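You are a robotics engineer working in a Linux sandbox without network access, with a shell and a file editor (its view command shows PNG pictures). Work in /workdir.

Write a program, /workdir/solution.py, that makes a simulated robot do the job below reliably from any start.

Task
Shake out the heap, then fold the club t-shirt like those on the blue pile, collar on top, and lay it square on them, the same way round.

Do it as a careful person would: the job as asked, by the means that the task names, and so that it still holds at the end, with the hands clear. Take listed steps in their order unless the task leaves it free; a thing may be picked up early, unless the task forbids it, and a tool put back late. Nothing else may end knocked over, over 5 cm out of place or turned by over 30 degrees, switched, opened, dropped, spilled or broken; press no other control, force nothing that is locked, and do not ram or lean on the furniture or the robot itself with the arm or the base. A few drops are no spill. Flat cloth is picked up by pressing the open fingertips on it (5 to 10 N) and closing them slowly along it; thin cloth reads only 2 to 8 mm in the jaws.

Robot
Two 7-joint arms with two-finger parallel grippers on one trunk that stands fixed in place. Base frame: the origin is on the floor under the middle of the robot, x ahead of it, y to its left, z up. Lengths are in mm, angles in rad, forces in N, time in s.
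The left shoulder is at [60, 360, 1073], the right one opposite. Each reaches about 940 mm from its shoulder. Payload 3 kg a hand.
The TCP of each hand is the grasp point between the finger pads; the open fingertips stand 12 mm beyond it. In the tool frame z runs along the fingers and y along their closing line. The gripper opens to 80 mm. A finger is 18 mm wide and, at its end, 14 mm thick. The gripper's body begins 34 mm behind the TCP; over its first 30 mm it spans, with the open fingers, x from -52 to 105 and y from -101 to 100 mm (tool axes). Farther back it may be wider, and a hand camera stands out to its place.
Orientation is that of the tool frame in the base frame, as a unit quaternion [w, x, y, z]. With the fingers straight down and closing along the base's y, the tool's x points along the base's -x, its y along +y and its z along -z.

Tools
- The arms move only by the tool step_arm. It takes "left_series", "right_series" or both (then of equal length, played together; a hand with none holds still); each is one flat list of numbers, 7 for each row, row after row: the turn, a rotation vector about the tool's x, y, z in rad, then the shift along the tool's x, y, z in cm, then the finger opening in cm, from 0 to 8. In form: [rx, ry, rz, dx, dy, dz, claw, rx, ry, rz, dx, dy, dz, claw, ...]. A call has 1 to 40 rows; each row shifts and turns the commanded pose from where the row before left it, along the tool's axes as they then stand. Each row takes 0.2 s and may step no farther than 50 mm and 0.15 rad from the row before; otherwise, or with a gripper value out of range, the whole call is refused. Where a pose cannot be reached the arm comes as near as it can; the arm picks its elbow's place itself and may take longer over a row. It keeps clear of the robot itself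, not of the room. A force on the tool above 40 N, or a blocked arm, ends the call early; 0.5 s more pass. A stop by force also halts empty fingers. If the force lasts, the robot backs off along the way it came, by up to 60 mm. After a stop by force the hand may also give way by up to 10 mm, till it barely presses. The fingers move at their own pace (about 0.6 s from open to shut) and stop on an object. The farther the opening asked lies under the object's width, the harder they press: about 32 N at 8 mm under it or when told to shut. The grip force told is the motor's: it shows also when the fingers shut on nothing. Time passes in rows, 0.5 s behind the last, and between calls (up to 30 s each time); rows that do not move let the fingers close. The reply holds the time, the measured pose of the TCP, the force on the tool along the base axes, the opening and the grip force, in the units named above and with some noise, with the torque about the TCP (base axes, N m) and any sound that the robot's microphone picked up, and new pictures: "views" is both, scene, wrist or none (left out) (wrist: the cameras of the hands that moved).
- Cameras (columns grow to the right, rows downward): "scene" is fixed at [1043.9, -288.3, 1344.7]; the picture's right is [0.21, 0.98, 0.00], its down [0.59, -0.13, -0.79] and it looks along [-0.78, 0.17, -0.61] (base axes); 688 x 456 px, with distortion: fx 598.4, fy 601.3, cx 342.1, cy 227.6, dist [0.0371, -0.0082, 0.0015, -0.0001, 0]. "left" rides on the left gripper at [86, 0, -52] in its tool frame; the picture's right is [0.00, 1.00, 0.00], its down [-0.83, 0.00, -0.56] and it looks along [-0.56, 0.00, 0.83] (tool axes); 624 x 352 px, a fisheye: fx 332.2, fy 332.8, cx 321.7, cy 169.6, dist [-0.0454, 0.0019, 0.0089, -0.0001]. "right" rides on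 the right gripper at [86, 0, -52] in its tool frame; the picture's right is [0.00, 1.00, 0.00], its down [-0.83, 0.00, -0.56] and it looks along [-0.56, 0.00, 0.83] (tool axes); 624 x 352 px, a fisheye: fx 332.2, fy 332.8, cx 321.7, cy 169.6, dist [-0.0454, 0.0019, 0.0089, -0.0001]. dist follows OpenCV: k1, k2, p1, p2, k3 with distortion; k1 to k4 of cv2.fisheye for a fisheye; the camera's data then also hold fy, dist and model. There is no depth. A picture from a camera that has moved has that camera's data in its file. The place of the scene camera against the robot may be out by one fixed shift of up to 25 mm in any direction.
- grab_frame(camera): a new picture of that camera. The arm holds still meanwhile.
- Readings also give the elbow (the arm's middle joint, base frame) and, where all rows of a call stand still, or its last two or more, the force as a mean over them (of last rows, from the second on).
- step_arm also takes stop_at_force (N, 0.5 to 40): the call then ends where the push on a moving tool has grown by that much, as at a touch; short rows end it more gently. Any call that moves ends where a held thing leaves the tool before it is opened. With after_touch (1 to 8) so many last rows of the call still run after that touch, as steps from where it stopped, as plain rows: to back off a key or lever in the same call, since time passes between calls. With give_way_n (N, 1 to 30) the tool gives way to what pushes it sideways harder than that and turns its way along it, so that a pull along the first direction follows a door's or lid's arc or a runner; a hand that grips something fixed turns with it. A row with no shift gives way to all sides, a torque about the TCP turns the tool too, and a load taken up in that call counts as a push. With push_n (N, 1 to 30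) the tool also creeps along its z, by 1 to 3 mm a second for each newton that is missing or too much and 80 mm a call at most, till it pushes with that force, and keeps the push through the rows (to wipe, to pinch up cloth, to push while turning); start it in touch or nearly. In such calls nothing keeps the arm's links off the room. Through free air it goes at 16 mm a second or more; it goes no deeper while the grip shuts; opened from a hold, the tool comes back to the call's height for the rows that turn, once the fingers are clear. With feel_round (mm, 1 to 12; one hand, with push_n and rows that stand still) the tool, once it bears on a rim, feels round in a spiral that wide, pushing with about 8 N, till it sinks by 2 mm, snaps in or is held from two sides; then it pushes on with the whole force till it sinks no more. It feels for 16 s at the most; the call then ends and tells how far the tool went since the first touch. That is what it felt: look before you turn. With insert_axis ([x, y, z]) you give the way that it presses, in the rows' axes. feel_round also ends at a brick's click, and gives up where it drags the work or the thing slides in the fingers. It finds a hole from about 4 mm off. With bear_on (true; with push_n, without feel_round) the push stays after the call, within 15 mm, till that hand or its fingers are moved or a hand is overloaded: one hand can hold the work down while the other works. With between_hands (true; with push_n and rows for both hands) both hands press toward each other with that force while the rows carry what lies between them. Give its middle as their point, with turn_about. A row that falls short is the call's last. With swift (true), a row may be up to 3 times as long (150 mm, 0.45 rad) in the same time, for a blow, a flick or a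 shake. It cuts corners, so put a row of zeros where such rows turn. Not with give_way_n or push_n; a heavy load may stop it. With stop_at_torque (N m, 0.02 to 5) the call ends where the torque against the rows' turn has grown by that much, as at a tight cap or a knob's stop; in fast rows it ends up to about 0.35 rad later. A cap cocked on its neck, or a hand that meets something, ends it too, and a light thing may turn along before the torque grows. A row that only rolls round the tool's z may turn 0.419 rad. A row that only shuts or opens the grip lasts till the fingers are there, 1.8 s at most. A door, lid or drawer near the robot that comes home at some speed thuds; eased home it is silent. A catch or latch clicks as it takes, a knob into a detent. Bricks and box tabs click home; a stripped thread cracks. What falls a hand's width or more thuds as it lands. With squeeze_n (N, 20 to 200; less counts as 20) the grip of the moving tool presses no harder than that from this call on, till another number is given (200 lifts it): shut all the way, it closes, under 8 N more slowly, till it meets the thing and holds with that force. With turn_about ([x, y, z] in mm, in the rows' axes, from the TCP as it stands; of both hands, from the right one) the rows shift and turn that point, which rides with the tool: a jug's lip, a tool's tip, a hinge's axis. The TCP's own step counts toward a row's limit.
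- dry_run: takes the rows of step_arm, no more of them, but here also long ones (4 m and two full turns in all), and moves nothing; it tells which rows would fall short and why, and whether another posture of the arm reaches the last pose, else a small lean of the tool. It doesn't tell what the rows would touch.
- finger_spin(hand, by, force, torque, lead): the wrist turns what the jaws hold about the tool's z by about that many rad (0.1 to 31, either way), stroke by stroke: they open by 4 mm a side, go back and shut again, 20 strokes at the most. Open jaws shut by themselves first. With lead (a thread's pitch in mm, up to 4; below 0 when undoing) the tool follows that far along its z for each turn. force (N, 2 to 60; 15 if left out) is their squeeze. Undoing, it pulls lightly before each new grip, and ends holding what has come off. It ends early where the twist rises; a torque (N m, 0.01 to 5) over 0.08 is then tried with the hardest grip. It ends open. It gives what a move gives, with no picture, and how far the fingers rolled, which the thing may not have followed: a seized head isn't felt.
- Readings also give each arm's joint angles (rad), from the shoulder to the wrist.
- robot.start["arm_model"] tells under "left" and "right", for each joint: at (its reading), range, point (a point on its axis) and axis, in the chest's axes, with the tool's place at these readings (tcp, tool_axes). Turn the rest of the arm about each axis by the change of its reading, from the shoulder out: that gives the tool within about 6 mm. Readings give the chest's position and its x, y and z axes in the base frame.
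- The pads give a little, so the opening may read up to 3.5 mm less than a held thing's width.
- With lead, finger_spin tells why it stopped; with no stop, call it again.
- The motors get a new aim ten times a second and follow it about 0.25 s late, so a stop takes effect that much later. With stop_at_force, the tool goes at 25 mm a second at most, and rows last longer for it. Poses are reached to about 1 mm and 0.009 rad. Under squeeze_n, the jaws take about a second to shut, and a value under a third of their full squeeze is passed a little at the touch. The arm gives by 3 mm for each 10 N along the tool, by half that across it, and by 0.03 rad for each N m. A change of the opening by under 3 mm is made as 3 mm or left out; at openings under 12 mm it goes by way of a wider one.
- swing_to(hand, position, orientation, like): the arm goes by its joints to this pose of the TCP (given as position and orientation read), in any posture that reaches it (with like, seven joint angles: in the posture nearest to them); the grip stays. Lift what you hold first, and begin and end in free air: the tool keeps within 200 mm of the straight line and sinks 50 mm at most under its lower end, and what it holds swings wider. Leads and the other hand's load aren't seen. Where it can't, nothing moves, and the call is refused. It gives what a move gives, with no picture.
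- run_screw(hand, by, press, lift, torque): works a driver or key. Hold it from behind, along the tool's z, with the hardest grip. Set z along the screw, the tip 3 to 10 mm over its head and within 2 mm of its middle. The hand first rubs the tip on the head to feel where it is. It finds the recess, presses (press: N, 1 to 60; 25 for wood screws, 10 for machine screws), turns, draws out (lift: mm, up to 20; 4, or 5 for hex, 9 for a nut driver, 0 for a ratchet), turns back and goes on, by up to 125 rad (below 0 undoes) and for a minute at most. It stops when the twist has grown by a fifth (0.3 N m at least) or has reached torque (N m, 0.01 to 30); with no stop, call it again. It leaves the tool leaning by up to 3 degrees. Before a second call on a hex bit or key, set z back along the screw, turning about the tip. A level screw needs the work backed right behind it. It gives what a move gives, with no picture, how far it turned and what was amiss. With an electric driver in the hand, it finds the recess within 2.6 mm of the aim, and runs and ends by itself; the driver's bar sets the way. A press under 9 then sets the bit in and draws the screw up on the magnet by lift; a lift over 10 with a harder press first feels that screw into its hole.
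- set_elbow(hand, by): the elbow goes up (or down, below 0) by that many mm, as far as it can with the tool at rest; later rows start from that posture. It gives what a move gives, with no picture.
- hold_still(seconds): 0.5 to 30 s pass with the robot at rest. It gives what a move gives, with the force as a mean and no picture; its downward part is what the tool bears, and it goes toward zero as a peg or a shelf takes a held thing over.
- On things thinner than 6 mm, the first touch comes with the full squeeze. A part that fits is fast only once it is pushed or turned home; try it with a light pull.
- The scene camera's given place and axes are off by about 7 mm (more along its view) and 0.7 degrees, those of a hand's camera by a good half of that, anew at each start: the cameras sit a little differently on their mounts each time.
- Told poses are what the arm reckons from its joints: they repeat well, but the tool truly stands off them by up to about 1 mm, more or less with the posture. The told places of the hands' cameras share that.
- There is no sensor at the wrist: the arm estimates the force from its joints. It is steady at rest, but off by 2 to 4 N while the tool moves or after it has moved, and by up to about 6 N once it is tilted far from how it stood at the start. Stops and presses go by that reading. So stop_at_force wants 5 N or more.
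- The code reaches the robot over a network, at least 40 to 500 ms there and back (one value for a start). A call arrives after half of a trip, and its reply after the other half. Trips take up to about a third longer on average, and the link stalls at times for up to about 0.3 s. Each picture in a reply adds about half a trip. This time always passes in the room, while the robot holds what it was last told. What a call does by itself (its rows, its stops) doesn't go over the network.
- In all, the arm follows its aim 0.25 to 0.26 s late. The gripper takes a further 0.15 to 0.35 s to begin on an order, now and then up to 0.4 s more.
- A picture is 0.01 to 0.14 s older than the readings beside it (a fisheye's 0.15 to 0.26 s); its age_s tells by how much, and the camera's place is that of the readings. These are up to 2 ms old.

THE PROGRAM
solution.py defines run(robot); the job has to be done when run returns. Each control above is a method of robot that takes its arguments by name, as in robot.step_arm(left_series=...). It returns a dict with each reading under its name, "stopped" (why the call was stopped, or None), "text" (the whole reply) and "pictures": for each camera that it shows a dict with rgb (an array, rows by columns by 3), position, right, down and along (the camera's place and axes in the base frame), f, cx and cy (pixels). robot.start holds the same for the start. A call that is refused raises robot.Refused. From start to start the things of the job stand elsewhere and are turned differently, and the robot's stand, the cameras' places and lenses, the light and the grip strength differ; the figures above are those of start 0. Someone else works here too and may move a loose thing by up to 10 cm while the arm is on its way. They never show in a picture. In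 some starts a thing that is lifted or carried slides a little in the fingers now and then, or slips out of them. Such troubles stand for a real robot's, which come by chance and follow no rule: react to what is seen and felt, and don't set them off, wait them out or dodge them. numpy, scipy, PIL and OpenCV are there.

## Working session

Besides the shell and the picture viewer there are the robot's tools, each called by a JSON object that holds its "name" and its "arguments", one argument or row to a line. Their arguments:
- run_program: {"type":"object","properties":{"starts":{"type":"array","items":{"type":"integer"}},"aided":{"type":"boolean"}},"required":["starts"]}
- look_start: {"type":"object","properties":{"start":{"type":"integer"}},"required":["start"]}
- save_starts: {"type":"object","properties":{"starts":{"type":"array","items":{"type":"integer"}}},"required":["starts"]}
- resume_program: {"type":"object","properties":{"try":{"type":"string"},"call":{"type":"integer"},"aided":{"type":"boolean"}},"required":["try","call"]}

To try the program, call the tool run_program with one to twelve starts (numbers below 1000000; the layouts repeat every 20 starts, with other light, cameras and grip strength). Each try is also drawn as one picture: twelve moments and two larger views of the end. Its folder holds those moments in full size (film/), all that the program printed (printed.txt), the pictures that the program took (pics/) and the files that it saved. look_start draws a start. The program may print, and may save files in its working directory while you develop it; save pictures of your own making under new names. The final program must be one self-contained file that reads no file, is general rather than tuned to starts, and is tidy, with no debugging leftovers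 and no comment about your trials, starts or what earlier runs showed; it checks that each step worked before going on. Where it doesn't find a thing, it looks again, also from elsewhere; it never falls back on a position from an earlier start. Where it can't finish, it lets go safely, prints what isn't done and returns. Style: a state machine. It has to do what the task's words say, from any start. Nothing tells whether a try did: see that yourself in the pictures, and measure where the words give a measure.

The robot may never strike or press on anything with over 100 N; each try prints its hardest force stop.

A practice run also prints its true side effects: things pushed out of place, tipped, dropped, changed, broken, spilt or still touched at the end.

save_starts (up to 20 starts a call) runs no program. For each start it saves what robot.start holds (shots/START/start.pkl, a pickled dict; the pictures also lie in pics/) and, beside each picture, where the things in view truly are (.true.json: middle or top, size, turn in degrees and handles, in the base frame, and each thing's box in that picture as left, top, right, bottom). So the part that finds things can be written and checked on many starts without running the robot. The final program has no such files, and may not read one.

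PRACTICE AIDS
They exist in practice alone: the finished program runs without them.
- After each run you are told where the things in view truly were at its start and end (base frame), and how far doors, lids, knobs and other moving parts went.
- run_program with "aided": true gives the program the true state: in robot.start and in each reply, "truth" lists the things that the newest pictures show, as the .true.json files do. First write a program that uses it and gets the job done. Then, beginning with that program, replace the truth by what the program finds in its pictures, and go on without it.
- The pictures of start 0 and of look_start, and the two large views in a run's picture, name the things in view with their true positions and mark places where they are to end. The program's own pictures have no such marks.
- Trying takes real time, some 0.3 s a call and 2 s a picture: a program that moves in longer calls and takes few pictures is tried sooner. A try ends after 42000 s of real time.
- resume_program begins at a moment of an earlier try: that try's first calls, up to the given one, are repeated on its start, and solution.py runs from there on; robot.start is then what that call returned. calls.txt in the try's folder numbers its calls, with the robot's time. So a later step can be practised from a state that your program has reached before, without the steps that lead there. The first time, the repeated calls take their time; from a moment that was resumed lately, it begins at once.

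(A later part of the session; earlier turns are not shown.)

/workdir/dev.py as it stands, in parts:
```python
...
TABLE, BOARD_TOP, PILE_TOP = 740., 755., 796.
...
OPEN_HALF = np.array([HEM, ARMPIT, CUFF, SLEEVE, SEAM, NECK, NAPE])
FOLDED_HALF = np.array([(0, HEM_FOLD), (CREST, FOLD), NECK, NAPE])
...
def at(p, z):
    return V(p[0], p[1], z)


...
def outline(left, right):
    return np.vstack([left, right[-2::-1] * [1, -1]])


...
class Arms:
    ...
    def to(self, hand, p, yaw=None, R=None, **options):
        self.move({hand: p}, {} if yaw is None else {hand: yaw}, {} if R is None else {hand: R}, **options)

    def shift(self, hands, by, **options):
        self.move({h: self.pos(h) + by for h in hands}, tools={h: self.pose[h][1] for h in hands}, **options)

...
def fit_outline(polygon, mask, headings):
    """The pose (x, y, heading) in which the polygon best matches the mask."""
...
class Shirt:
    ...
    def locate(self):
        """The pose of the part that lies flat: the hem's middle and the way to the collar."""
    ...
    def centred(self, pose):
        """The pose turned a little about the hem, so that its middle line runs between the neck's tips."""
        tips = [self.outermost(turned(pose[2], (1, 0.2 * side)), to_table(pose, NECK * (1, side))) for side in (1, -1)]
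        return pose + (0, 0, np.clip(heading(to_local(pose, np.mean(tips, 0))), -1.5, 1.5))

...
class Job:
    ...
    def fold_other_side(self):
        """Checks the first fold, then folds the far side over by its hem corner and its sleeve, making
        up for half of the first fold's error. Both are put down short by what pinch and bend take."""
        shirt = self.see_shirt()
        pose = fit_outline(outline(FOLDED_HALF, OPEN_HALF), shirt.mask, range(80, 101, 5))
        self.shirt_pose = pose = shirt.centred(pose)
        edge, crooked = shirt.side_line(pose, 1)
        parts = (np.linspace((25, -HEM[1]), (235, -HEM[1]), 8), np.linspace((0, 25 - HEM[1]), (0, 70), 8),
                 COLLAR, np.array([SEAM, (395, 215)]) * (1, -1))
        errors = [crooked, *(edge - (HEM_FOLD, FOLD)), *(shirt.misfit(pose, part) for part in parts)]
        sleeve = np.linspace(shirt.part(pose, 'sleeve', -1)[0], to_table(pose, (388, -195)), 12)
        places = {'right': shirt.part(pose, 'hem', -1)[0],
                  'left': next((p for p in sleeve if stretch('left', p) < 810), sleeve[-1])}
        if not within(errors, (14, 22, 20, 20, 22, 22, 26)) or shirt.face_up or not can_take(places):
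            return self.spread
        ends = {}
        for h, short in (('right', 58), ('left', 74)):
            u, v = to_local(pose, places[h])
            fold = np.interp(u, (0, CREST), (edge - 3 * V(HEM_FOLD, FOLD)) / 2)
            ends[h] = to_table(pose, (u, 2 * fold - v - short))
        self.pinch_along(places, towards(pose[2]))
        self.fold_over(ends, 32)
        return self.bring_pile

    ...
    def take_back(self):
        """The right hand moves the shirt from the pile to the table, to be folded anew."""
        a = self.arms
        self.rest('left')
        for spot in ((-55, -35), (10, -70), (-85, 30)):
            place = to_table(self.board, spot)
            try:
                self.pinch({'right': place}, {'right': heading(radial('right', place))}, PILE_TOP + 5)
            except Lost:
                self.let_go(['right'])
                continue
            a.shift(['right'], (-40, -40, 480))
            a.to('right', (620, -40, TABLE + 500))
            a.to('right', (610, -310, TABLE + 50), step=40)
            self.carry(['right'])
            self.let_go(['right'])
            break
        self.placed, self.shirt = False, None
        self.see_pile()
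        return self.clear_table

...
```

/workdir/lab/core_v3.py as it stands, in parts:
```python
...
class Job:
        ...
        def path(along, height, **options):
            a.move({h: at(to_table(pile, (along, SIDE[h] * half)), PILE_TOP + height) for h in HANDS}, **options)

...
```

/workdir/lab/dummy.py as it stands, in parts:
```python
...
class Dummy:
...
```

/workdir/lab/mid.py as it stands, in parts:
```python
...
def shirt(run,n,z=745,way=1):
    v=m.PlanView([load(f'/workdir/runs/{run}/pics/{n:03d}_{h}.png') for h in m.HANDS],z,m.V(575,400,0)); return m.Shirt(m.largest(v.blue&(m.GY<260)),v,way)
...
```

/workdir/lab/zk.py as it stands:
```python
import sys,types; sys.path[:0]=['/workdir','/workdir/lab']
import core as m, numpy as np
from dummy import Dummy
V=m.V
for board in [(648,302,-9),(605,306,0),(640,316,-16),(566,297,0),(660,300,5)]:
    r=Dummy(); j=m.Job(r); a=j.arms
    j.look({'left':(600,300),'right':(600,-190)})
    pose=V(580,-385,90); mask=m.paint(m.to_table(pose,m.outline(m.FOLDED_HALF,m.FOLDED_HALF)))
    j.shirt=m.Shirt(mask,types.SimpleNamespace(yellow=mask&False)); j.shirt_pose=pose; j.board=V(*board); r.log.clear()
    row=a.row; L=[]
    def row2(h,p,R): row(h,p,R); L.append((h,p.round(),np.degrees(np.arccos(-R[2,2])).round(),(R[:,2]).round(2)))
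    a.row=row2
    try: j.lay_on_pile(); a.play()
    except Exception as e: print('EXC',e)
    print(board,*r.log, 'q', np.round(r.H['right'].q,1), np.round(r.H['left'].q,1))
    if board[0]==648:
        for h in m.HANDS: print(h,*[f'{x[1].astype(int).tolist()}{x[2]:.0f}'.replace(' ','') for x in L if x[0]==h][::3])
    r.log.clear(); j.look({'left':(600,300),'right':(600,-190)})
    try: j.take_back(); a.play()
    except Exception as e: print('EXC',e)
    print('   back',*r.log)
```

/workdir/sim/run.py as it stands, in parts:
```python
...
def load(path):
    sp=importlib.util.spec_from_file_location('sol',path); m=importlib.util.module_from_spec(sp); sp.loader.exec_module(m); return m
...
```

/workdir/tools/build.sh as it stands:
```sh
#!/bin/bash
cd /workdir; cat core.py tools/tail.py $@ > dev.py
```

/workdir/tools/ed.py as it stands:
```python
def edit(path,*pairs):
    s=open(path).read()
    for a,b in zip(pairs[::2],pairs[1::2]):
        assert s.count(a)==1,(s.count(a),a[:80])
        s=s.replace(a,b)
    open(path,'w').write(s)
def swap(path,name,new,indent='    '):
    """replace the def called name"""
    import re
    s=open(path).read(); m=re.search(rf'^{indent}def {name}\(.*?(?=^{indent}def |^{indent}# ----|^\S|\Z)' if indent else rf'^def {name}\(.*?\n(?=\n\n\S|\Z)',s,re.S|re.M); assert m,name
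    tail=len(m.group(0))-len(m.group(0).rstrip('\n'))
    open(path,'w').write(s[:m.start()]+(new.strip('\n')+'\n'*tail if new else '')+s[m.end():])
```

```bash
cd /workdir; python3 - <<'E'
import sys; sys.path.insert(0,'tools')
from ed import *
edit('core.py','''            a.shift(['right'], (-40, -40, 480))
''','''            a.to('right', at(place - 50, PILE_TOP + 460))
''')
E
tools/build.sh; python3 lab/zk.py 2>&1 | grep back; cat sim/run.py | head -40; (timeout 550 python3 sim/run.py dev.py 12 0 > f1.txt 2>&1 &) ; timeout 550 python3 sim/run.py dev.py 2 1 > f2.txt 2>&1; grep "==\|check\|Err\|Try\|Not" f1.txt f2.txt | cut -c1-170
```

```text
   back [n14 cl70@0] [n23 cl138@17] [n29 cl53@5] [n12 cl274@11]
   back [n15 cl49@0] [n23 cl109@16] [n29 cl32@5] [n12 cl276@11]
   back [n14 cl61@0] [n24 cl120@17] [n30 cl35@5] [n12 cl288@11]
   back [n16 cl24@0] [n22 cl83@16] [n30 cl15@5] [n12 cl267@11]
   back [n17 cl84@0] [n23 cl160@15] [n29 cl77@5] [n12 cl274@11]
import sys,time,importlib.util; sys.path.insert(0,'/workdir/sim')
from fake import *
def load(path):
    sp=importlib.util.spec_from_file_location('sol',path); m=importlib.util.module_from_spec(sp); sp.loader.exec_module(m); return m
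CL=dict(h=16.,c=12.,seam=.7,comp=.15,mu=.4)
if __name__=='__main__':
    st=int(sys.argv[2]); seed=int(sys.argv[3]) if len(sys.argv)>3 else st; out=f'/workdir/fruns/{st}_{seed}'; os.system(f'rm -rf {out}')
    CL['c']=(10.,12.,14.)[seed%3]; CL['h']=17.; r=Fake(st,seed,out,**CL); r.heap(seed); t=time.time()
    try: load(sys.argv[1]).run(r)
    finally: print('real',round(time.time()-t),r.score()); r.save_film(out+'/film.png'); pickle.dump((r.snap,r.film),open(out+'/snap.pkl','wb'))
f2.txt:== clear_table -> shake_out t19 r3
f2.txt:== shake_out -> hang_from_tip t42 r19
f2.txt:== hang_from_tip -> stretch_ends t61 r34
f2.txt:== stretch_ends -> hang_from_tip t63 r37
f2.txt:== hang_from_tip -> stretch_ends t84 r55
f2.txt:== stretch_ends -> hang_from_tip t87 r59
f2.txt:== hang_from_tip -> stretch_ends t107 r74
f2.txt:== stretch_ends -> hang_from_tip t109 r75
f2.txt:Trying again: the cloth is not in the fingers
f2.txt:== clear_table -> spread t120 r82
f2.txt:== spread -> begin_again t127 r83
f2.txt:== begin_again -> hang_from_tip t127 r83
f2.txt:== hang_from_tip -> stretch_ends t146 r94
f2.txt:== stretch_ends -> hang_from_tip t148 r96
f2.txt:Trying again: the cloth is not in the fingers
f2.txt:== clear_table -> spread t158 r102
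f2.txt:== spread -> begin_again t164 r103
f2.txt:== begin_again -> hang_from_tip t164 r103
f2.txt:Trying again: the cloth is not in the fingers
f2.txt:== clear_table -> spread t172 r106
f2.txt:== spread -> begin_again t175 r107
f2.txt:== begin_again -> hang_from_tip t175 r107
f2.txt:== hang_from_tip -> stretch_ends t194 r118
f2.txt:== stretch_ends -> hang_from_tip t196 r120
f2.txt:== hang_from_tip -> stretch_ends t216 r133
f2.txt:== stretch_ends -> spread t236 r147
f2.txt:== spread -> begin_again t244 r150
f2.txt:== begin_again -> hang_from_tip t244 r150
f2.txt:== hang_from_tip -> stretch_ends t262 r162
f2.txt:== stretch_ends -> hang_from_tip t264 r164
f2.txt:Trying again: the cloth is not in the fingers
f2.txt:== clear_table -> spread t276 r170
f2.txt:== spread -> begin_again t282 r171
f2.txt:== begin_again -> hang_from_tip t282 r171
f2.txt:    if L['t'] > _LIMIT + _noisy_play.t0: raise SystemError('practice limit')
f2.txt:SystemError: practice limit
```

```bash
cd /workdir; cat > lab/replay.py <<'E'
"""runs the program on the dummy arms with the look pictures of a real try"""
import sys,glob,os; sys.path[:0]=['/workdir','/workdir/lab','/workdir/tools']
import dev as m, numpy as np, geo
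from dummy import Dummy
run=sys.argv[1]; P=[]
for n in sorted({os.path.basename(f)[:3] for f in glob.glob(f'/workdir/runs/{run}/pics/???_*.png')}):
    C={h:geo.load(f) for h in m.HANDS for f in glob.glob(f'/workdir/runs/{run}/pics/{n}_{h}.png')}
    if any(abs(c['position'][2]-1280)<12 and abs(c['along'][2]+.92)<.02 for c in C.values()) and not os.path.exists(f'/workdir/runs/{run}/pics/{n}_scene.png'): P.append((n,C))
class R(Dummy):
    def step_arm(s,views=None,**kw):
        r=Dummy.step_arm(s,**kw)
        if views and P: n,r['pictures']=P.pop(0); print('      pic',n)
        if 'SHORT' in s.log[-1] or 'Y-' in s.log[-1] or 'LOW' in s.log[-1]: print('      ',s.log[-1])
        return r
m.run(R())
E
python3 lab/replay.py 017_start7 2>&1 | grep -v "^ #\|swing" | cut -c1-200
```

```text
      pic 001
  board [679. 184.  10.] []
      pic 005
  board [647. 299.  26.] []
      pic 010
  board [624. 388.   7.] []
== clear_table -> shake_out t20 r1
      pic 011
      pic 019
== shake_out -> hang_from_tip t38 r2
== hang_from_tip -> stretch_ends t56 r2
      pic 028
       [n19 cl354@8 LOW762]
== stretch_ends -> spread t73 r2
      pic 037
       [n17 cl40@16 LOW762]
  fit [ 917. -304.  133.] down share 0.58
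  holds [31,sleeve,True,right] [72,shoulder,False,right] [82,shoulder,True,right] [101,sleeve,False,right] [{r:[780,-385],l:[494,-202]}]
       [n23 cl264@3 LOW762]
== spread -> spread t94 r3
      pic 046
       [n19 cl40@18 LOW762]
  fit [ 729. -298.  107.] up share 0.8
  check lies_open False [12, 59, 5, 3, 7, 17] (22, 24, 20, 22, 45, 40)
  holds [105,shoulder,False,right] [115,shoulder,True,right] [121,shoulder,False,right] [197,sleeve,True,right] [{r:[854,-195],l:[746,142]}]
       [n17 cl47@0 LOW758]
       [n22 cl264@16 LOW762]
== spread -> spread t114 r4
      pic 054
       [n17 cl40@16 LOW762]
  fit [ 584. -329.   90.] down share 0.81
  holds [38,shoulder,False,right] [94,shoulder,False,right] [100,hem,True,left] [100,hem,True,right] [{r:[733,-296],l:[730,84]}]
       [n22 cl264@17 LOW762]
== spread -> spread t133 r4
      pic 063
       [n17 cl40@16 LOW762]
  fit [ 593. -328.   90.] up share 0.83
  check lies_open True [8, 8, 6, 5, 10, 0] (22, 24, 20, 22, 45, 40)
== spread -> fold_first_side t137 r5
       [n30 cl191@0 LOW762]
== fold_first_side -> fold_other_side t148 r5
      pic 069
       [n17 cl40@16 LOW762]
  check fold_other_side False [2, 0, 14, 21, 2, 13, 8] (14, 22, 20, 20, 22, 22, 26)
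       [n18 cl49@0 LOW761]
== fold_other_side -> bring_pile t158 r5
      pic 073
  check bring_pile True [6, 25] (20, 28)
      pic 076
  board [626. 388.   8.] []
      pic 081
  board [627. 297.  -7.] []
== bring_pile -> lay_on_pile t176 r6
       [n18 cl24@9 LOW734]
       [n13 cl36@11 Y-569]
       [n15 cl22@10 Y-559]
== lay_on_pile -> check_result t195 r6
      pic 088
  check check_result False [25, 14, 10, -2, 6] (22, 22, 24, 24, 14)
== check_result -> return_pile t199 r7
       [n23 cl306@0 LOW747]
      pic 092
      pic 095
  board [669. 187.   5.] []
  check return_pile True [0, 0, 0] (1.6, 1.6, 2)
== return_pile -> None t209 r7
```

```bash
cd /workdir; python3 - <<'E'
import sys; sys.path.insert(0,'tools')
from ed import *
edit('core.py','''        pose = fit_outline(outline(FOLDED_HALF, OPEN_HALF), shirt.mask, range(80, 101, 5))
        self.shirt_pose = pose = shirt.centred(pose)
''','''        self.shirt_pose = pose = shirt.centred(shirt.locate())
''')
E
tools/build.sh; for r in 017_start7 017_start9; do python3 lab/replay.py $r 2>&1 | grep  "check\|Err" | cut -c1-200; done; cp dev.py solution.py
```

```text
  check lies_open False [12, 59, 5, 3, 7, 17] (22, 24, 20, 22, 45, 40)
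  check lies_open True [8, 8, 6, 5, 10, 0] (22, 24, 20, 22, 45, 40)
  check fold_other_side False [2, 17, 22, 8, 4, 6, 2] (14, 22, 20, 20, 22, 22, 26)
  check bring_pile True [6, 25] (20, 28)
== lay_on_pile -> check_result t195 r6
  check check_result False [25, 14, 10, -2, 6] (22, 22, 24, 24, 14)
== check_result -> return_pile t199 r7
  check return_pile True [0, 0, 0] (1.6, 1.6, 2)
  check lies_open False [13, 57, 10, 7, 1, 15] (22, 24, 20, 22, 45, 40)
  check lies_open True [4, 7, 4, 5, 18, 2] (22, 24, 20, 22, 45, 40)
  check fold_other_side True [3, -7, 10, 4, 2, 3, 3] (14, 22, 20, 20, 22, 22, 26)
  check bring_pile True [3, 27] (20, 28)
== lay_on_pile -> check_result t214 r7
  check check_result False [32, 2, 7, 9, 2] (22, 22, 24, 24, 14)
== check_result -> return_pile t218 r7
KeyError: 'left'
```

{"name": "run_program", "arguments": {
  "starts": [42,46],
  "aided": true
}}

```text
start 42: the program ran to its end; ended at 305 s after 66 calls; force stops 0; side effects: none; picture: runs/021_start42/film.png
truly, at the start (base frame, mm): club t-shirt middle [621.0, -220.0, 775.0], its own corners (two of the hem, then the upper outer ends) [[702.0, -225.0, 742.0], [626.0, -243.0, 741.0], [604.0, -122.0, 741.0], [682.0, -293.0, 743.0]], the middle of its top edge [530.0, -167.0, 741.0], 17% lying open; parts box middle [458.0, -678.0, 1120.0], turned 178.0 degrees; parts box middle [462.0, -685.0, 1060.0], turned -174.0 degrees; parts box middle [452.0, -683.0, 1012.0], turned -177.0 degrees; parts box middle [461.0, -677.0, 972.0], turned -177.0 degrees; folded club t-shirt middle [602.0, 203.0, 786.0], turned -88.0 degrees; parts box middle [685.0, -681.0, 1050.0], turned -178.0 degrees; parts box middle [697.0, -682.0, 1110.0], turned -178.0 degrees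; parts box middle [689.0, -678.0, 1002.0], turned -179.0 degrees; folded club t-shirt middle [599.0, 207.0, 765.0], turned -90.0 degrees; parts box middle [682.0, -683.0, 967.0], turned -180.0 degrees; shirt board middle [599.0, 204.0, 747.0], turned -89.0 degrees
truly, at the end (base frame, mm): club t-shirt middle [609.0, 196.0, 813.0], its own corners (two of the hem, then the upper outer ends) [[695.0, 225.0, 798.0], [675.0, 179.0, 798.0], [651.0, 154.0, 818.0], [623.0, 271.0, 812.0]], the middle of its top edge [694.0, 189.0, 827.0], 25% lying open; folded club t-shirt middle [601.0, 202.0, 786.0], turned -89.0 degrees; folded club t-shirt middle [598.0, 205.0, 765.0], turned -91.0 degrees; shirt board middle [598.0, 203.0, 747.0], turned -90.0 degrees; parts box middle [458.0, -678.0, 1120.0], turned 178.0 degrees; parts box middle [462.0, -685.0, 1060.0], turned -174.0 degrees; parts box middle [452.0, -683.0, 1012.0], turned -177.0 degrees; parts box middle [461.0, -677.0, 972.0], turned -177.0 degrees; parts box middle [685.0, -681.0, 1050.0], turned -178.0 degrees; parts box middle [697.0, -682.0, 1110.0], turned -178.0 degrees; parts box middle [689.0, -678.0, 1002.0], turned -179.0 degrees; parts box middle [682.0, -683.0, 967.0], turned -180.0 degrees
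_pi n13 260+0.9 l[653,-100,1233]e1 g3.5 q0.3,-0.2,1.3 r[475,-101,1233]e1 g4.3 q-0.2,-0.6,0.9 
   T  hand 55,-387,436 hem 22,-440,-3 -21,-428,17 slv -108,-441,368 62,-442,336 nape -31,-370,422 mid -26,-401,251 box 67,-448,329 70,-382,420 -147,-382,429 -111,-439,357 top 443.0
 #57 lay_on_pi n15 264+0.9 l[639,376,1254]e1 g3.5 q-0.1,0.0,1.6 r[640,198,1255]e3 g4.1 q-0.4,0.3,1.0 
   T  hand 40,89,457 hem 85,33,18 98,6,40 slv 113,-48,389 77,105,362 nape 24,-1,441 mid 57,1,271 box 36,-114,450 102,-81,26 82,112,355 35,106,444 top 463.0
 #58 lay_on_pi n15 267+0.8 l[415,378,1019]e2 g3.5 q-0.0,-0.0,0.9 r[415,199,1020]e3 g4.1 q-0.3,0.4,0.7 
   T  hand -183,86,223 hem 87,22,12 76,-23,15 slv -125,-66,141 -127,99,134 nape -205,-4,213 mid -101,-6,84 box 75,-93,15 95,61,7 -188,103,209 -195,-116,211 top 230.0
 #59 lay_on_pi n15 271+0.9 l[683,377,833]e2 g3.5 q0.0,-0.0,0.6 r[682,198,835]e3 g4.1 q-0.3,0.5,0.6 
   T  hand 85,85,37 hem 96,23,2 77,-23,1 slv 57,-48,16 27,70,14 nape 66,-7,31 mid 12,-7,16 box -86,-114,14 86,-121,33 84,107,25 -94,92,18 top 45.0
== lay_on_pile -> check_result t271 r3507
 #60 look n20 277+1.6 l[509,287,1213]e1 g79.5 q0.1,0.0,1.6 r[510,-189,1213]e1 g80.0 q-0.8,-0.0,1.6 
   T  hand -90,0,417 hem 95,27,2 76,-18,2 slv 53,-43,22 23,74,16 nape 94,-8,31 mid 10,-2,17 box -90,-107,23 124,-105,-5 90,102,30 -97,97,17 top 51.0
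  swing right [ 0.13 -0.14  0.18  1.83  0.09  1.63  0.31]
  check check_result False [21, 4, 24, -12, 3] (22, 22, 24, 24, 14)
== check_result -> return_pile t280 r3599
 #62 push n29 286+0.8 l[600,359,863]e2 g79.5 q-0.0,0.9,0.9 r[401,-370,1121]e1 g80.0 q-0.0,-0.0,1.3 
 #63 look n16 290+0.6 l[508,197,1214]e1 g79.5 q0.2,0.1,1.6 r[510,-190,1212]e1 g80.0 q0.2,0.1,1.6 
  board [598. 200.  -0.] []
  check return_pile True [0, 0, 0] (1.6, 1.6, 2)
== return_pile -> None t290 r3657
 #64 closeups n20 295+0.9 l[599,158,1036]e2 g79.5 q0.3,-0.6,1.4 r[400,-370,1121]e1 g80.0 q-0.0,-0.0,1.3 
   T  hand 1,-45,239 hem 97,22,2 77,-24,2 slv 53,-49,22 25,68,16 nape 96,-14,31 mid 11,-7,17 box -90,-112,23 124,-112,-5 92,96,29 -95,92,16 top 51.0
 #65 closeups n25 301+1.0 l[589,1,928]e1 g79.5 q-0.9,0.2,1.4 
   T  hand -9,-202,132 hem 97,22,2 77,-24,2 slv 53,-49,22 25,68,16 nape 96,-14,31 mid 11,-7,17 box -90,-112,23 124,-112,-5 92,96,29 -95,92,16 top 51.0
 #66 closeups n15 305+0.7 l[464,201,964]e2 g79.5 q-1.2,-1.0,0.8 
   T  hand -134,-2,167 hem 97,22,2 77,-24,2 slv 53,-49,22 25,68,16 nape 96,-14,31 mid 11,-7,17 box -90,-112,23 124,-112,-5 92,96,29 -95,92,16 top 51.0

start 46: the program crashed; ended at 301 s after 74 calls; force stops 1, the hardest at 40 N; side effects: shirt board was pushed out of place; club tee is still touched; picture: runs/021_start46/film.png
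truly, at the start (base frame, mm): club t-shirt middle [639.0, -200.0, 775.0], its own corners (two of the hem, then the upper outer ends) [[558.0, -195.0, 742.0], [634.0, -177.0, 741.0], [656.0, -298.0, 741.0], [578.0, -127.0, 743.0]], the middle of its top edge [730.0, -253.0, 741.0], 17% lying open; folded club t-shirt middle [637.0, 82.0, 786.0], turned -75.0 degrees; parts box middle [461.0, -677.0, 972.0], turned -177.0 degrees; parts box middle [452.0, -683.0, 1012.0], turned -177.0 degrees; folded club t-shirt middle [635.0, 92.0, 765.0], turned -77.0 degrees; shirt board middle [634.0, 83.0, 747.0], turned -76.0 degrees; parts box middle [689.0, -678.0, 1002.0], turned -179.0 degrees; parts box middle [682.0, -683.0, 967.0], turned -180.0 degrees
truly, at the end (base frame, mm): club t-shirt middle [724.0, 34.0, 769.0], its own corners (two of the hem, then the upper outer ends) [[577.0, -171.0, 757.0], [610.0, -87.0, 741.0], [707.0, 77.0, 741.0], [762.0, 85.0, 741.0]], the middle of its top edge [796.0, 211.0, 844.0], 28% lying open; folded club t-shirt middle [613.0, 380.0, 786.0], turned -94.0 degrees; folded club t-shirt middle [610.0, 379.0, 765.0], turned -97.0 degrees; shirt board middle [610.0, 381.0, 747.0], turned -95.0 degrees; parts box middle [458.0, -678.0, 1120.0], turned 178.0 degrees; parts box middle [462.0, -685.0, 1060.0], turned -174.0 degrees; parts box middle [452.0, -683.0, 1012.0], turned -177.0 degrees; parts box middle [461.0, -677.0, 972.0], turned -177.0 degrees; parts box middle [685.0, -681.0, 1050.0], turned -178.0 degrees; parts box middle [697.0, -682.0, 1110.0], turned -178.0 degrees; parts box middle [689.0, -678.0, 1002.0], turned -179.0 degrees; parts box middle [682.0, -683.0, 967.0], turned -180.0 degrees
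0.9 r[399,-371,1120]e1 g80.1 q0.0,0.0,1.3 
 #64 pinch n18 263+5.7 l[588,-165,819]e2 g4.2 q0.3,-0.3,0.9 r[789,-328,774]e2 g5.9 q0.0,-0.0,0.8 
 #65 hang n14 266+0.6 l[481,69,1274]e1 g4.2 q0.4,0.1,1.6 r[478,-181,1275]e3 g5.6 q0.1,0.0,1.6 
 #66 hang n9 270+1.7 l[480,145,1274]e50 g4.2 q0.3,0.1,1.6 r[480,-256,1275]e49 g0.0 q0.0,0.0,1.6 in row 6 (right hand): the held thing left the tool; the comma
Trying again: the cloth is not in the fingers
 #67 lay_down n38 275+-2.3 l[577,32,1274]e496 g4.2 q0.4,-0.3,2.3 r[399,-369,1120]e1 g40.0 q-0.3,-0.2,1.3  left hand out of reach, approached as far as the arm can: row 18 (row 18: the arm is stretched; short by 20.0 mm and 0.035 rad)
 #68 lay_down n3 277+1.0 l[576,33,1274]e89 g40.3 q0.4,-0.3,2.3 r[399,-370,1166]e44 g40.0 q-0.3,-0.2,1.4  left hand out of reach, approached as far as the arm can: row 2 (row 2: the arm is stretched; short by 44.0 mm and 0.052 rad)
== clear_table -> spread t277 r4036
 #69 look n11 280+0.8 l[540,30,1212]e1 g80.1 q0.3,0.1,1.7 r[540,-230,1212]e1 g80.1 q-0.3,0.0,1.6 
  swing right [ 0.   -0.08  0.23  1.76  0.06  1.65  0.23]
  own [[546,-30,743],[597,0,741],[648,52,741],[632,115,746],[544,108,760]] 0.16
  fit [613. 396. 289.] down share 0.14
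  holds []
== spread -> begin_again t282 r4070
== begin_again -> hang_from_tip t282 r4070
 #71 pinch n19 289+3.3 l[550,103,774]e2 g4.5 q0.2,-0.2,0.4 r[400,-370,1120]e0 g80.1 q0.1,0.0,1.3 
 #72 hang_from n15 292+0.6 l[630,-110,1370]e1 g4.5 q0.4,-0.2,1.1 
 #73 shake n9 295+0.9 l[629,-110,1370]e1 g4.5 q0.4,-0.2,1.1 
 #74 hang_from n25 301+0.6 l[799,198,829]e2 g4.2 q0.3,-0.2,1.0 
Traceback (most recent call last):
  File "solution.py", line 1196, in run
    Job(robot).run()
    ~~~~~~~~~~~~~~^^
  File "solution.py", line 1186, in run
    state = state()
  File "solution.py", line 1230, in g
    r = f(self, *a, **k); L = self.arms.reply if cls is Job else None
  File "solution.py", line 992, in hang_from_tip
    self.carry([hand])
    ~~~~~~~~~~^^^^^^^^
  File "solution.py", line 805, in carry
    ran = self.arms.play(**options)
  File "solution.py", line 1220, in _noisy_play
    if L['t'] > _LIMIT + _noisy_play.t0: raise SystemError('practice limit')
                                         ^^^^^^^^^^^^^^^^^^^^^^^^^^^^^^^^^^^
SystemError: practice limit
```

```bash
cd /workdir; cat runs/021_start46/printed.txt | cut -c1-230 | head -150
```

```text
 #1 look n8 2+0.6 l[550,151,1212]e1 g80.1 q-0.0,0.1,1.6 r[510,-190,1212]e0 g80.1 q0.3,0.1,1.6 
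  swing left [ 0.41  0.03 -0.04  1.64  0.07  1.65  0.38]
  board [630.  85.  14.] []
 #3 push n36 12+0.8 l[400,449,1120]e1 g80.1 q-0.3,-0.2,1.3 r[575,231,830]e0 g80.1 q-0.2,0.7,0.6 
 #4 look n16 16+0.8 l[517,388,1212]e1 g80.1 q-0.3,-0.1,1.6 r[510,-190,1212]e0 g80.1 q-0.4,0.0,1.6 
  swing left [-0.3  -0.2   0.22  1.89  0.02  1.64 -0.09]
  swing right [ 0.08 -0.14  0.24  1.83  0.09  1.62  0.3 ]
  board [607. 383.  -5.] []
== clear_table -> shake_out t20 r66
 #7 look n9 22+0.9 l[540,30,1214]e2 g80.1 q0.6,-0.0,1.7 r[540,-229,1212]e1 g80.1 q0.2,0.1,1.6 
  swing left [0.31 0.2  0.3  1.43 0.05 1.68 0.61]
  own [[558,-195,742],[634,-177,741],[656,-298,741],[578,-127,743],[730,-253,741]] 0.17
 #9 shake_out n13 29+2.9 l[400,369,1118]e2 g80.1 q-0.1,-0.0,1.2 r[638,-203,871]e2 g4.2 q0.2,-0.1,0.7 
 #10 shake_out n11 32+0.7 r[631,61,1239]e2 g4.2 q0.3,-0.1,1.5 
 #11 shake n9 35+1.0 r[631,61,1240]e1 g4.2 q0.3,-0.1,1.5 
 #12 look n33 43+1.1 l[539,29,1212]e1 g80.1 q0.3,0.1,1.7 r[540,-230,1212]e1 g80.1 q0.3,0.1,1.7 
  own [[566,-155,741],[596,-184,781],[684,-53,741],[533,-81,745],[647,-70,752]] 0.27
== shake_out -> hang_from_tip t43 r328
 #13 pinch n26 54+5.9 l[683,-75,774]e2 g7.6 q0.4,-0.5,1.0 r[400,-369,1121]e1 g80.1 q0.1,0.1,1.3 
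 #14 hang_from n14 57+0.6 l[630,-110,1370]e0 g6.4 q0.4,-0.2,1.1 
 #15 shake n9 60+1.0 l[630,-110,1371]e1 g6.4 q0.4,-0.2,1.1 
 #16 hang_from n25 66+0.6 l[801,198,831]e2 g5.6 q0.3,-0.3,1.0 
== hang_from_tip -> stretch_ends t66 r631
 #17 look n7 68+0.7 r[540,-178,1212]e2 g80.1 q0.4,0.1,1.7 
  own [[591,-234,742],[603,-72,755],[791,221,820],[648,16,749],[769,194,794]] 0.37
 #18 pinch n14 73+2.9 l[801,199,830]e2 g5.6 q0.3,-0.3,1.0 r[604,-214,773]e3 g4.5 q0.3,-0.3,0.5 
 #19 hang n10 77+1.3 l[481,113,1130]e1 g5.6 q0.4,0.1,1.2 r[480,-332,1130]e1 g4.5 q0.3,0.1,1.2 
 #20 hang n5 80+2.4 l[481,169,1130]e16 g6.2 q0.4,0.1,1.2 r[480,-388,1130]e17 g4.5 q0.2,0.1,1.2 in row 5 (right hand): the force on the tool changed by as muc
 #21 shake n10 83+0.6 l[480,163,1130]e2 g5.9 q0.4,0.1,1.2 r[479,-381,1131]e2 g4.5 q0.2,0.1,1.2 
 #22 put_down n19 87+0.7 l[776,158,767]e5 g5.9 q0.1,-0.5,0.3 r[773,-382,764]e3 g4.2 q0.1,-0.3,0.2 
== stretch_ends -> spread t87 r1025
 #23 look n17 92+1.0 l[538,31,1214]e2 g80.1 q0.3,0.0,1.7 r[540,-232,1213]e2 g80.1 q0.2,0.1,1.7 
  own [[818,-362,742],[565,-124,751],[785,180,741],[619,-86,754],[767,140,762]] 0.42
  fit [ 684. -242.   45.] down share 0.39
  holds [68,hem,True,left] [68,hem,True,right] [134,sleeve,True,right] [204,sleeve,False,right] [{l:[595,-123],r:[801,-333]}]
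 #24 pinch n15 98+3.0 l[597,-124,775]e2 g3.6 q0.3,-0.4,0.8 r[799,-335,772]e3 g3.9 q0.0,-0.0,0.8 
 #25 hang n14 101+0.6 l[480,86,1256]e1 g3.4 q0.5,0.1,1.5 r[480,-197,1255]e2 g3.9 q0.1,0.0,1.5 
 #26 hang n8 103+0.5 l[480,110,1255]e85 g3.4 q0.5,0.1,1.5 r[481,-220,1254]e85 g3.9 q0.1,0.0,1.5 in row 3 (right hand): the force on the tool changed by as muc
 #27 shake n10 106+0.6 l[479,103,1257]e2 g3.4 q0.5,0.1,1.5 r[480,-213,1255]e1 g3.9 q0.1,0.0,1.5 
 #28 put_down n22 111+0.8 l[824,100,766]e3 g3.4 q0.2,-0.5,0.5 r[819,-213,763]e4 g3.9 q-0.1,-0.1,0.4 
== spread -> spread t111 r1438
 #29 look n19 116+1.4 l[540,31,1213]e1 g79.5 q0.3,0.1,1.7 r[539,-231,1212]e1 g80.1 q0.2,0.1,1.6 
  own [[831,-229,756],[827,115,757],[493,140,764],[501,-282,746],[414,-27,720]] 0.9
  fit [878. -51. 178.] up share 0.87
  check lies_open False [5, 31, 0, 7, 4, 88] (22, 24, 20, 22, 45, 40)
  holds [46,shoulder,False,right] [74,sleeve,True,right] [74,sleeve,False,right] [113,hem,True,right] [{r:[843,-207],l:[459,-176]}]
 #30 pinch n20 123+3.2 l[460,-178,775]e2 g3.4 q0.3,-0.3,0.7 r[399,-370,1120]e1 g80.1 q0.0,0.0,1.3 
 #31 pinch n20 129+1.6 l[501,-102,821]e2 g3.4 q0.3,-0.3,0.7 r[840,-209,773]e4 g3.9 q0.1,-0.1,0.7 
 #32 hang n13 132+0.7 l[680,64,1195]e1 g3.1 q0.5,-0.2,1.6 r[679,-285,1194]e2 g3.6 q-0.1,0.0,1.5 
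 #33 hang n6 134+1.1 l[679,96,1195]e44 g3.1 q0.5,-0.2,1.5 r[679,-317,1193]e43 g3.6 q-0.1,0.0,1.4 in row 4 (right hand): the force on the tool changed by as muc
 #34 shake n10 138+1.1 l[680,88,1195]e1 g3.1 q0.5,-0.2,1.6 r[679,-310,1194]e1 g3.6 q-0.1,0.0,1.4 
 #35 put_down n23 143+0.8 l[472,86,764]e3 g3.1 q0.5,-0.2,0.7 r[467,-309,766]e4 g3.6 q-0.1,0.1,0.7 
== spread -> spread t143 r1851
 #36 look n16 147+1.1 l[539,31,1212]e1 g79.8 q0.6,-0.0,1.7 r[540,-230,1214]e2 g80.1 q-0.0,0.0,1.7 
  swing left [0.3  0.2  0.3  1.44 0.05 1.68 0.6 ]
  swing right [-0.01 -0.08  0.24  1.77  0.07  1.64  0.23]
  own [[441,-305,773],[774,-290,759],[873,43,748],[517,31,747],[608,139,742]] 0.89
  fit [ 604. -334.   89.] up share 0.84
  check lies_open False [3, 26, 4, 14, 5, -1] (22, 24, 20, 22, 45, 40)
  holds [47,shoulder,False,right] [89,shoulder,False,right] [99,shoulder,True,right] [120,hem,True,left] [{r:[459,-297],l:[473,91]}]
 #39 pinch n17 160+6.0 l[471,91,773]e2 g5.6 q0.2,-0.3,0.3 r[460,-300,774]e3 g5.9 q0.0,-0.1,0.2 
 #40 hang n10 162+0.8 l[680,78,1194]e2 g5.6 q0.4,-0.2,1.6 r[681,-297,1195]e1 g5.9 q0.0,-0.0,1.5 
 #41 hang n5 165+1.5 l[679,121,1194]e19 g5.3 q0.3,-0.1,1.5 r[681,-340,1196]e20 g0.0 q-0.0,-0.0,1.5 in row 4 (right hand): the held thing left the tool; the comma
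Trying again: the cloth is not in the fingers
 #42 lay_down n34 170+-2.0 l[686,33,1193]e447 g5.3 q0.2,-0.2,1.9 r[399,-371,1120]e1 g40.0 q-0.1,-0.1,1.3  left hand out of reach, approached as far as the arm can: row 17 (row 17: the arm is stretched; short by 10.0 mm and 0.0 rad
 #43 lay_down n3 171+1.0 l[686,33,1195]e88 g40.3 q0.2,-0.2,1.9 r[400,-371,1166]e44 g40.0 q-0.1,-0.1,1.4  left hand out of reach, approached as far as the arm can: row 2 (row 2: the arm is stretched; short by 43.0 mm and 0.0 rad)
== clear_table -> spread t171 r2242
 #44 look n12 174+0.6 l[539,30,1213]e1 g80.1 q0.1,0.1,1.7 r[539,-229,1211]e2 g80.1 q0.0,0.0,1.6 
  swing right [-0.02 -0.08  0.25  1.76  0.06  1.64  0.23]
  own [[621,-27,742],[720,90,741],[698,42,752],[610,31,782],[723,107,766]] 0.14
  fit [784. -59. 183.] down share 0.13
  holds []
== spread -> begin_again t176 r2273
== begin_again -> hang_from_tip t176 r2273
 #46 pinch n25 183+2.2 l[400,450,1121]e1 g80.1 q-0.3,-0.2,1.3 r[635,-18,774]e1 g7.0 q0.3,-0.3,0.7 
 #47 hang_from n14 186+0.6 r[630,-110,1370]e1 g6.7 q0.3,-0.1,1.7 
 #48 shake n9 189+1.1 r[629,-110,1371]e1 g6.7 q0.3,-0.1,1.7 
 #49 hang_from n25 195+0.6 r[801,-419,830]e1 g6.7 q0.1,-0.1,0.9 
== hang_from_tip -> stretch_ends t195 r2673
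 #50 look n12 198+0.8 l[539,-40,1212]e1 g80.1 q0.2,0.0,1.7 
  own [[767,-408,803],[633,-219,751],[691,-142,741],[811,-395,794],[800,-259,772]] 0.28
== stretch_ends -> hang_from_tip t198 r2755
 #51 pinch n30 205+1.0 l[708,-143,755]e21 g44.0 q0.2,-0.3,0.6 r[400,-370,1119]e1 g39.5 q0.1,0.1,1.3 in row 29 (left hand): the force on the tool passed its limit 
 #52 pinch n2 207+1.5 l[708,-143,777]e0 g5.3 q0.2,-0.3,0.6 
 #53 hang_from n14 210+0.8 l[633,-110,1370]e3 g5.3 q0.4,-0.2,1.1 
 #54 shake n9 213+1.0 l[632,-111,1370]e3 g5.3 q0.4,-0.2,1.1 
 #55 hang_from n25 219+0.6 l[800,201,831]e1 g5.0 q0.2,-0.2,1.0 
== hang_from_tip -> stretch_ends t219 r3076
 #56 look n7 221+0.6 r[539,-179,1213]e1 g79.5 q0.4,0.1,1.6 
  own [[452,-187,743],[669,-37,741],[796,214,820],[583,-215,745],[704,29,742]] 0.38
 #57 pinch n14 226+2.4 l[800,200,830]e0 g5.0 q0.2,-0.2,1.0 r[475,-170,774]e1 g4.8 q0.2,-0.4,0.3 
 #58 hang n11 229+0.9 l[481,130,1132]e2 g5.0 q0.3,0.1,1.2 r[479,-350,1130]e1 g4.8 q0.3,0.1,1.2 
 #59 hang n4 232+2.0 l[481,173,1131]e12 g5.3 q0.3,0.1,1.2 r[481,-394,1129]e11 g4.8 q0.2,0.1,1.2 in row 4 (right hand): the force on the tool changed by as muc
 #60 shake n10 234+0.6 l[481,166,1132]e1 g5.0 q0.3,0.1,1.2 r[479,-386,1131]e2 g4.8 q0.2,0.1,1.2 
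 #61 put_down n19 239+0.7 l[773,165,764]e2 g5.0 q0.1,-0.4,0.3 r[774,-386,764]e1 g4.8 q0.1,-0.2,0.2 
== stretch_ends -> spread t239 r3499
 #62 look n17 244+1.2 l[539,30,1212]e1 g79.5 q0.3,0.1,1.7 r[538,-232,1213]e2 g80.1 q0.2,0.1,1.6 
  own [[775,-357,743],[612,-115,749],[821,190,755],[517,-219,747],[589,57,742]] 0.58
  fit [ 970. -231.  144.] down share 0.54
  holds [99,sleeve,True,right] [137,shoulder,False,right] [147,shoulder,True,right] [169,sleeve,False,right] [{r:[791,-328],l:[540,-210]}]
 #63 pinch n20 254+6.2 l[538,-209,773]e3 g4.2 q0.3,-0.3,0.9 r[399,-371,1120]e1 g80.1 q0.0,0.0,1.3 
 #64 pinch n18 263+5.7 l[588,-165,819]e2 g4.2 q0.3,-0.3,0.9 r[789,-328,774]e2 g5.9 q0.0,-0.0,0.8 
 #65 hang n14 266+0.6 l[481,69,1274]e1 g4.2 q0.4,0.1,1.6 r[478,-181,1275]e3 g5.6 q0.1,0.0,1.6 
 #66 hang n9 270+1.7 l[480,145,1274]e50 g4.2 q0.3,0.1,1.6 r[480,-256,1275]e49 g0.0 q0.0,0.0,1.6 in row 6 (right hand): the held thing left the tool; the comma
Trying again: the cloth is not in the fingers
 #67 lay_down n38 275+-2.3 l[577,32,1274]e496 g4.2 q0.4,-0.3,2.3 r[399,-369,1120]e1 g40.0 q-0.3,-0.2,1.3  left hand out of reach, approached as far as the arm can: row 18 (row 18: the arm is stretched; short by 20.0 mm and 0.035 r
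 #68 lay_down n3 277+1.0 l[576,33,1274]e89 g40.3 q0.4,-0.3,2.3 r[399,-370,1166]e44 g40.0 q-0.3,-0.2,1.4  left hand out of reach, approached as far as the arm can: row 2 (row 2: the arm is stretched; short by 44.0 mm and 0.052 rad)
== clear_table -> spread t277 r4036
 #69 look n11 280+0.8 l[540,30,1212]e1 g80.1 q0.3,0.1,1.7 r[540,-230,1212]e1 g80.1 q-0.3,0.0,1.6 
  swing right [ 0.   -0.08  0.23  1.76  0.06  1.65  0.23]
  own [[546,-30,743],[597,0,741],[648,52,741],[632,115,746],[544,108,760]] 0.16
  fit [613. 396. 289.] down share 0.14
  holds []
== spread -> begin_again t282 r4070
== begin_again -> hang_from_tip t282 r4070
 #71 pinch n19 289+3.3 l[550,103,774]e2 g4.5 q0.2,-0.2,0.4 r[400,-370,1120]e0 g80.1 q0.1,0.0,1.3 
 #72 hang_from n15 292+0.6 l[630,-110,1370]e1 g4.5 q0.4,-0.2,1.1 
 #73 shake n9 295+0.9 l[629,-110,1370]e1 g4.5 q0.4,-0.2,1.1 
 #74 hang_from n25 301+0.6 l[799,198,829]e2 g4.2 q0.3,-0.2,1.0 
Traceback (most recent call last):
  File "solution.py", line 1196, in run
    Job(robot).run()
    ~~~~~~~~~~~~~~^^
  File "solution.py", line 1186, in run
    state = state()
  File "solution.py", line 1230, in g
    r = f(self, *a, **k); L = self.arms.reply if cls is Job else None
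  File "solution.py", line 992, in hang_from_tip
    self.carry([hand])
    ~~~~~~~~~~^^^^^^^^
  File "solution.py", line 805, in carry
    ran = self.arms.play(**options)
  File "solution.py", line 1220, in _noisy_play
    if L['t'] > _LIMIT + _noisy_play.t0: raise SystemError('practice limit')
                                         ^^^^^^^^^^^^^^^^^^^^^^^^^^^^^^^^^^^
SystemError: practice limit
```

```bash
cd /workdir; python3 tools/tops.py runs/021_start46 s=2.6 c=5
```

```text
(no output)
```

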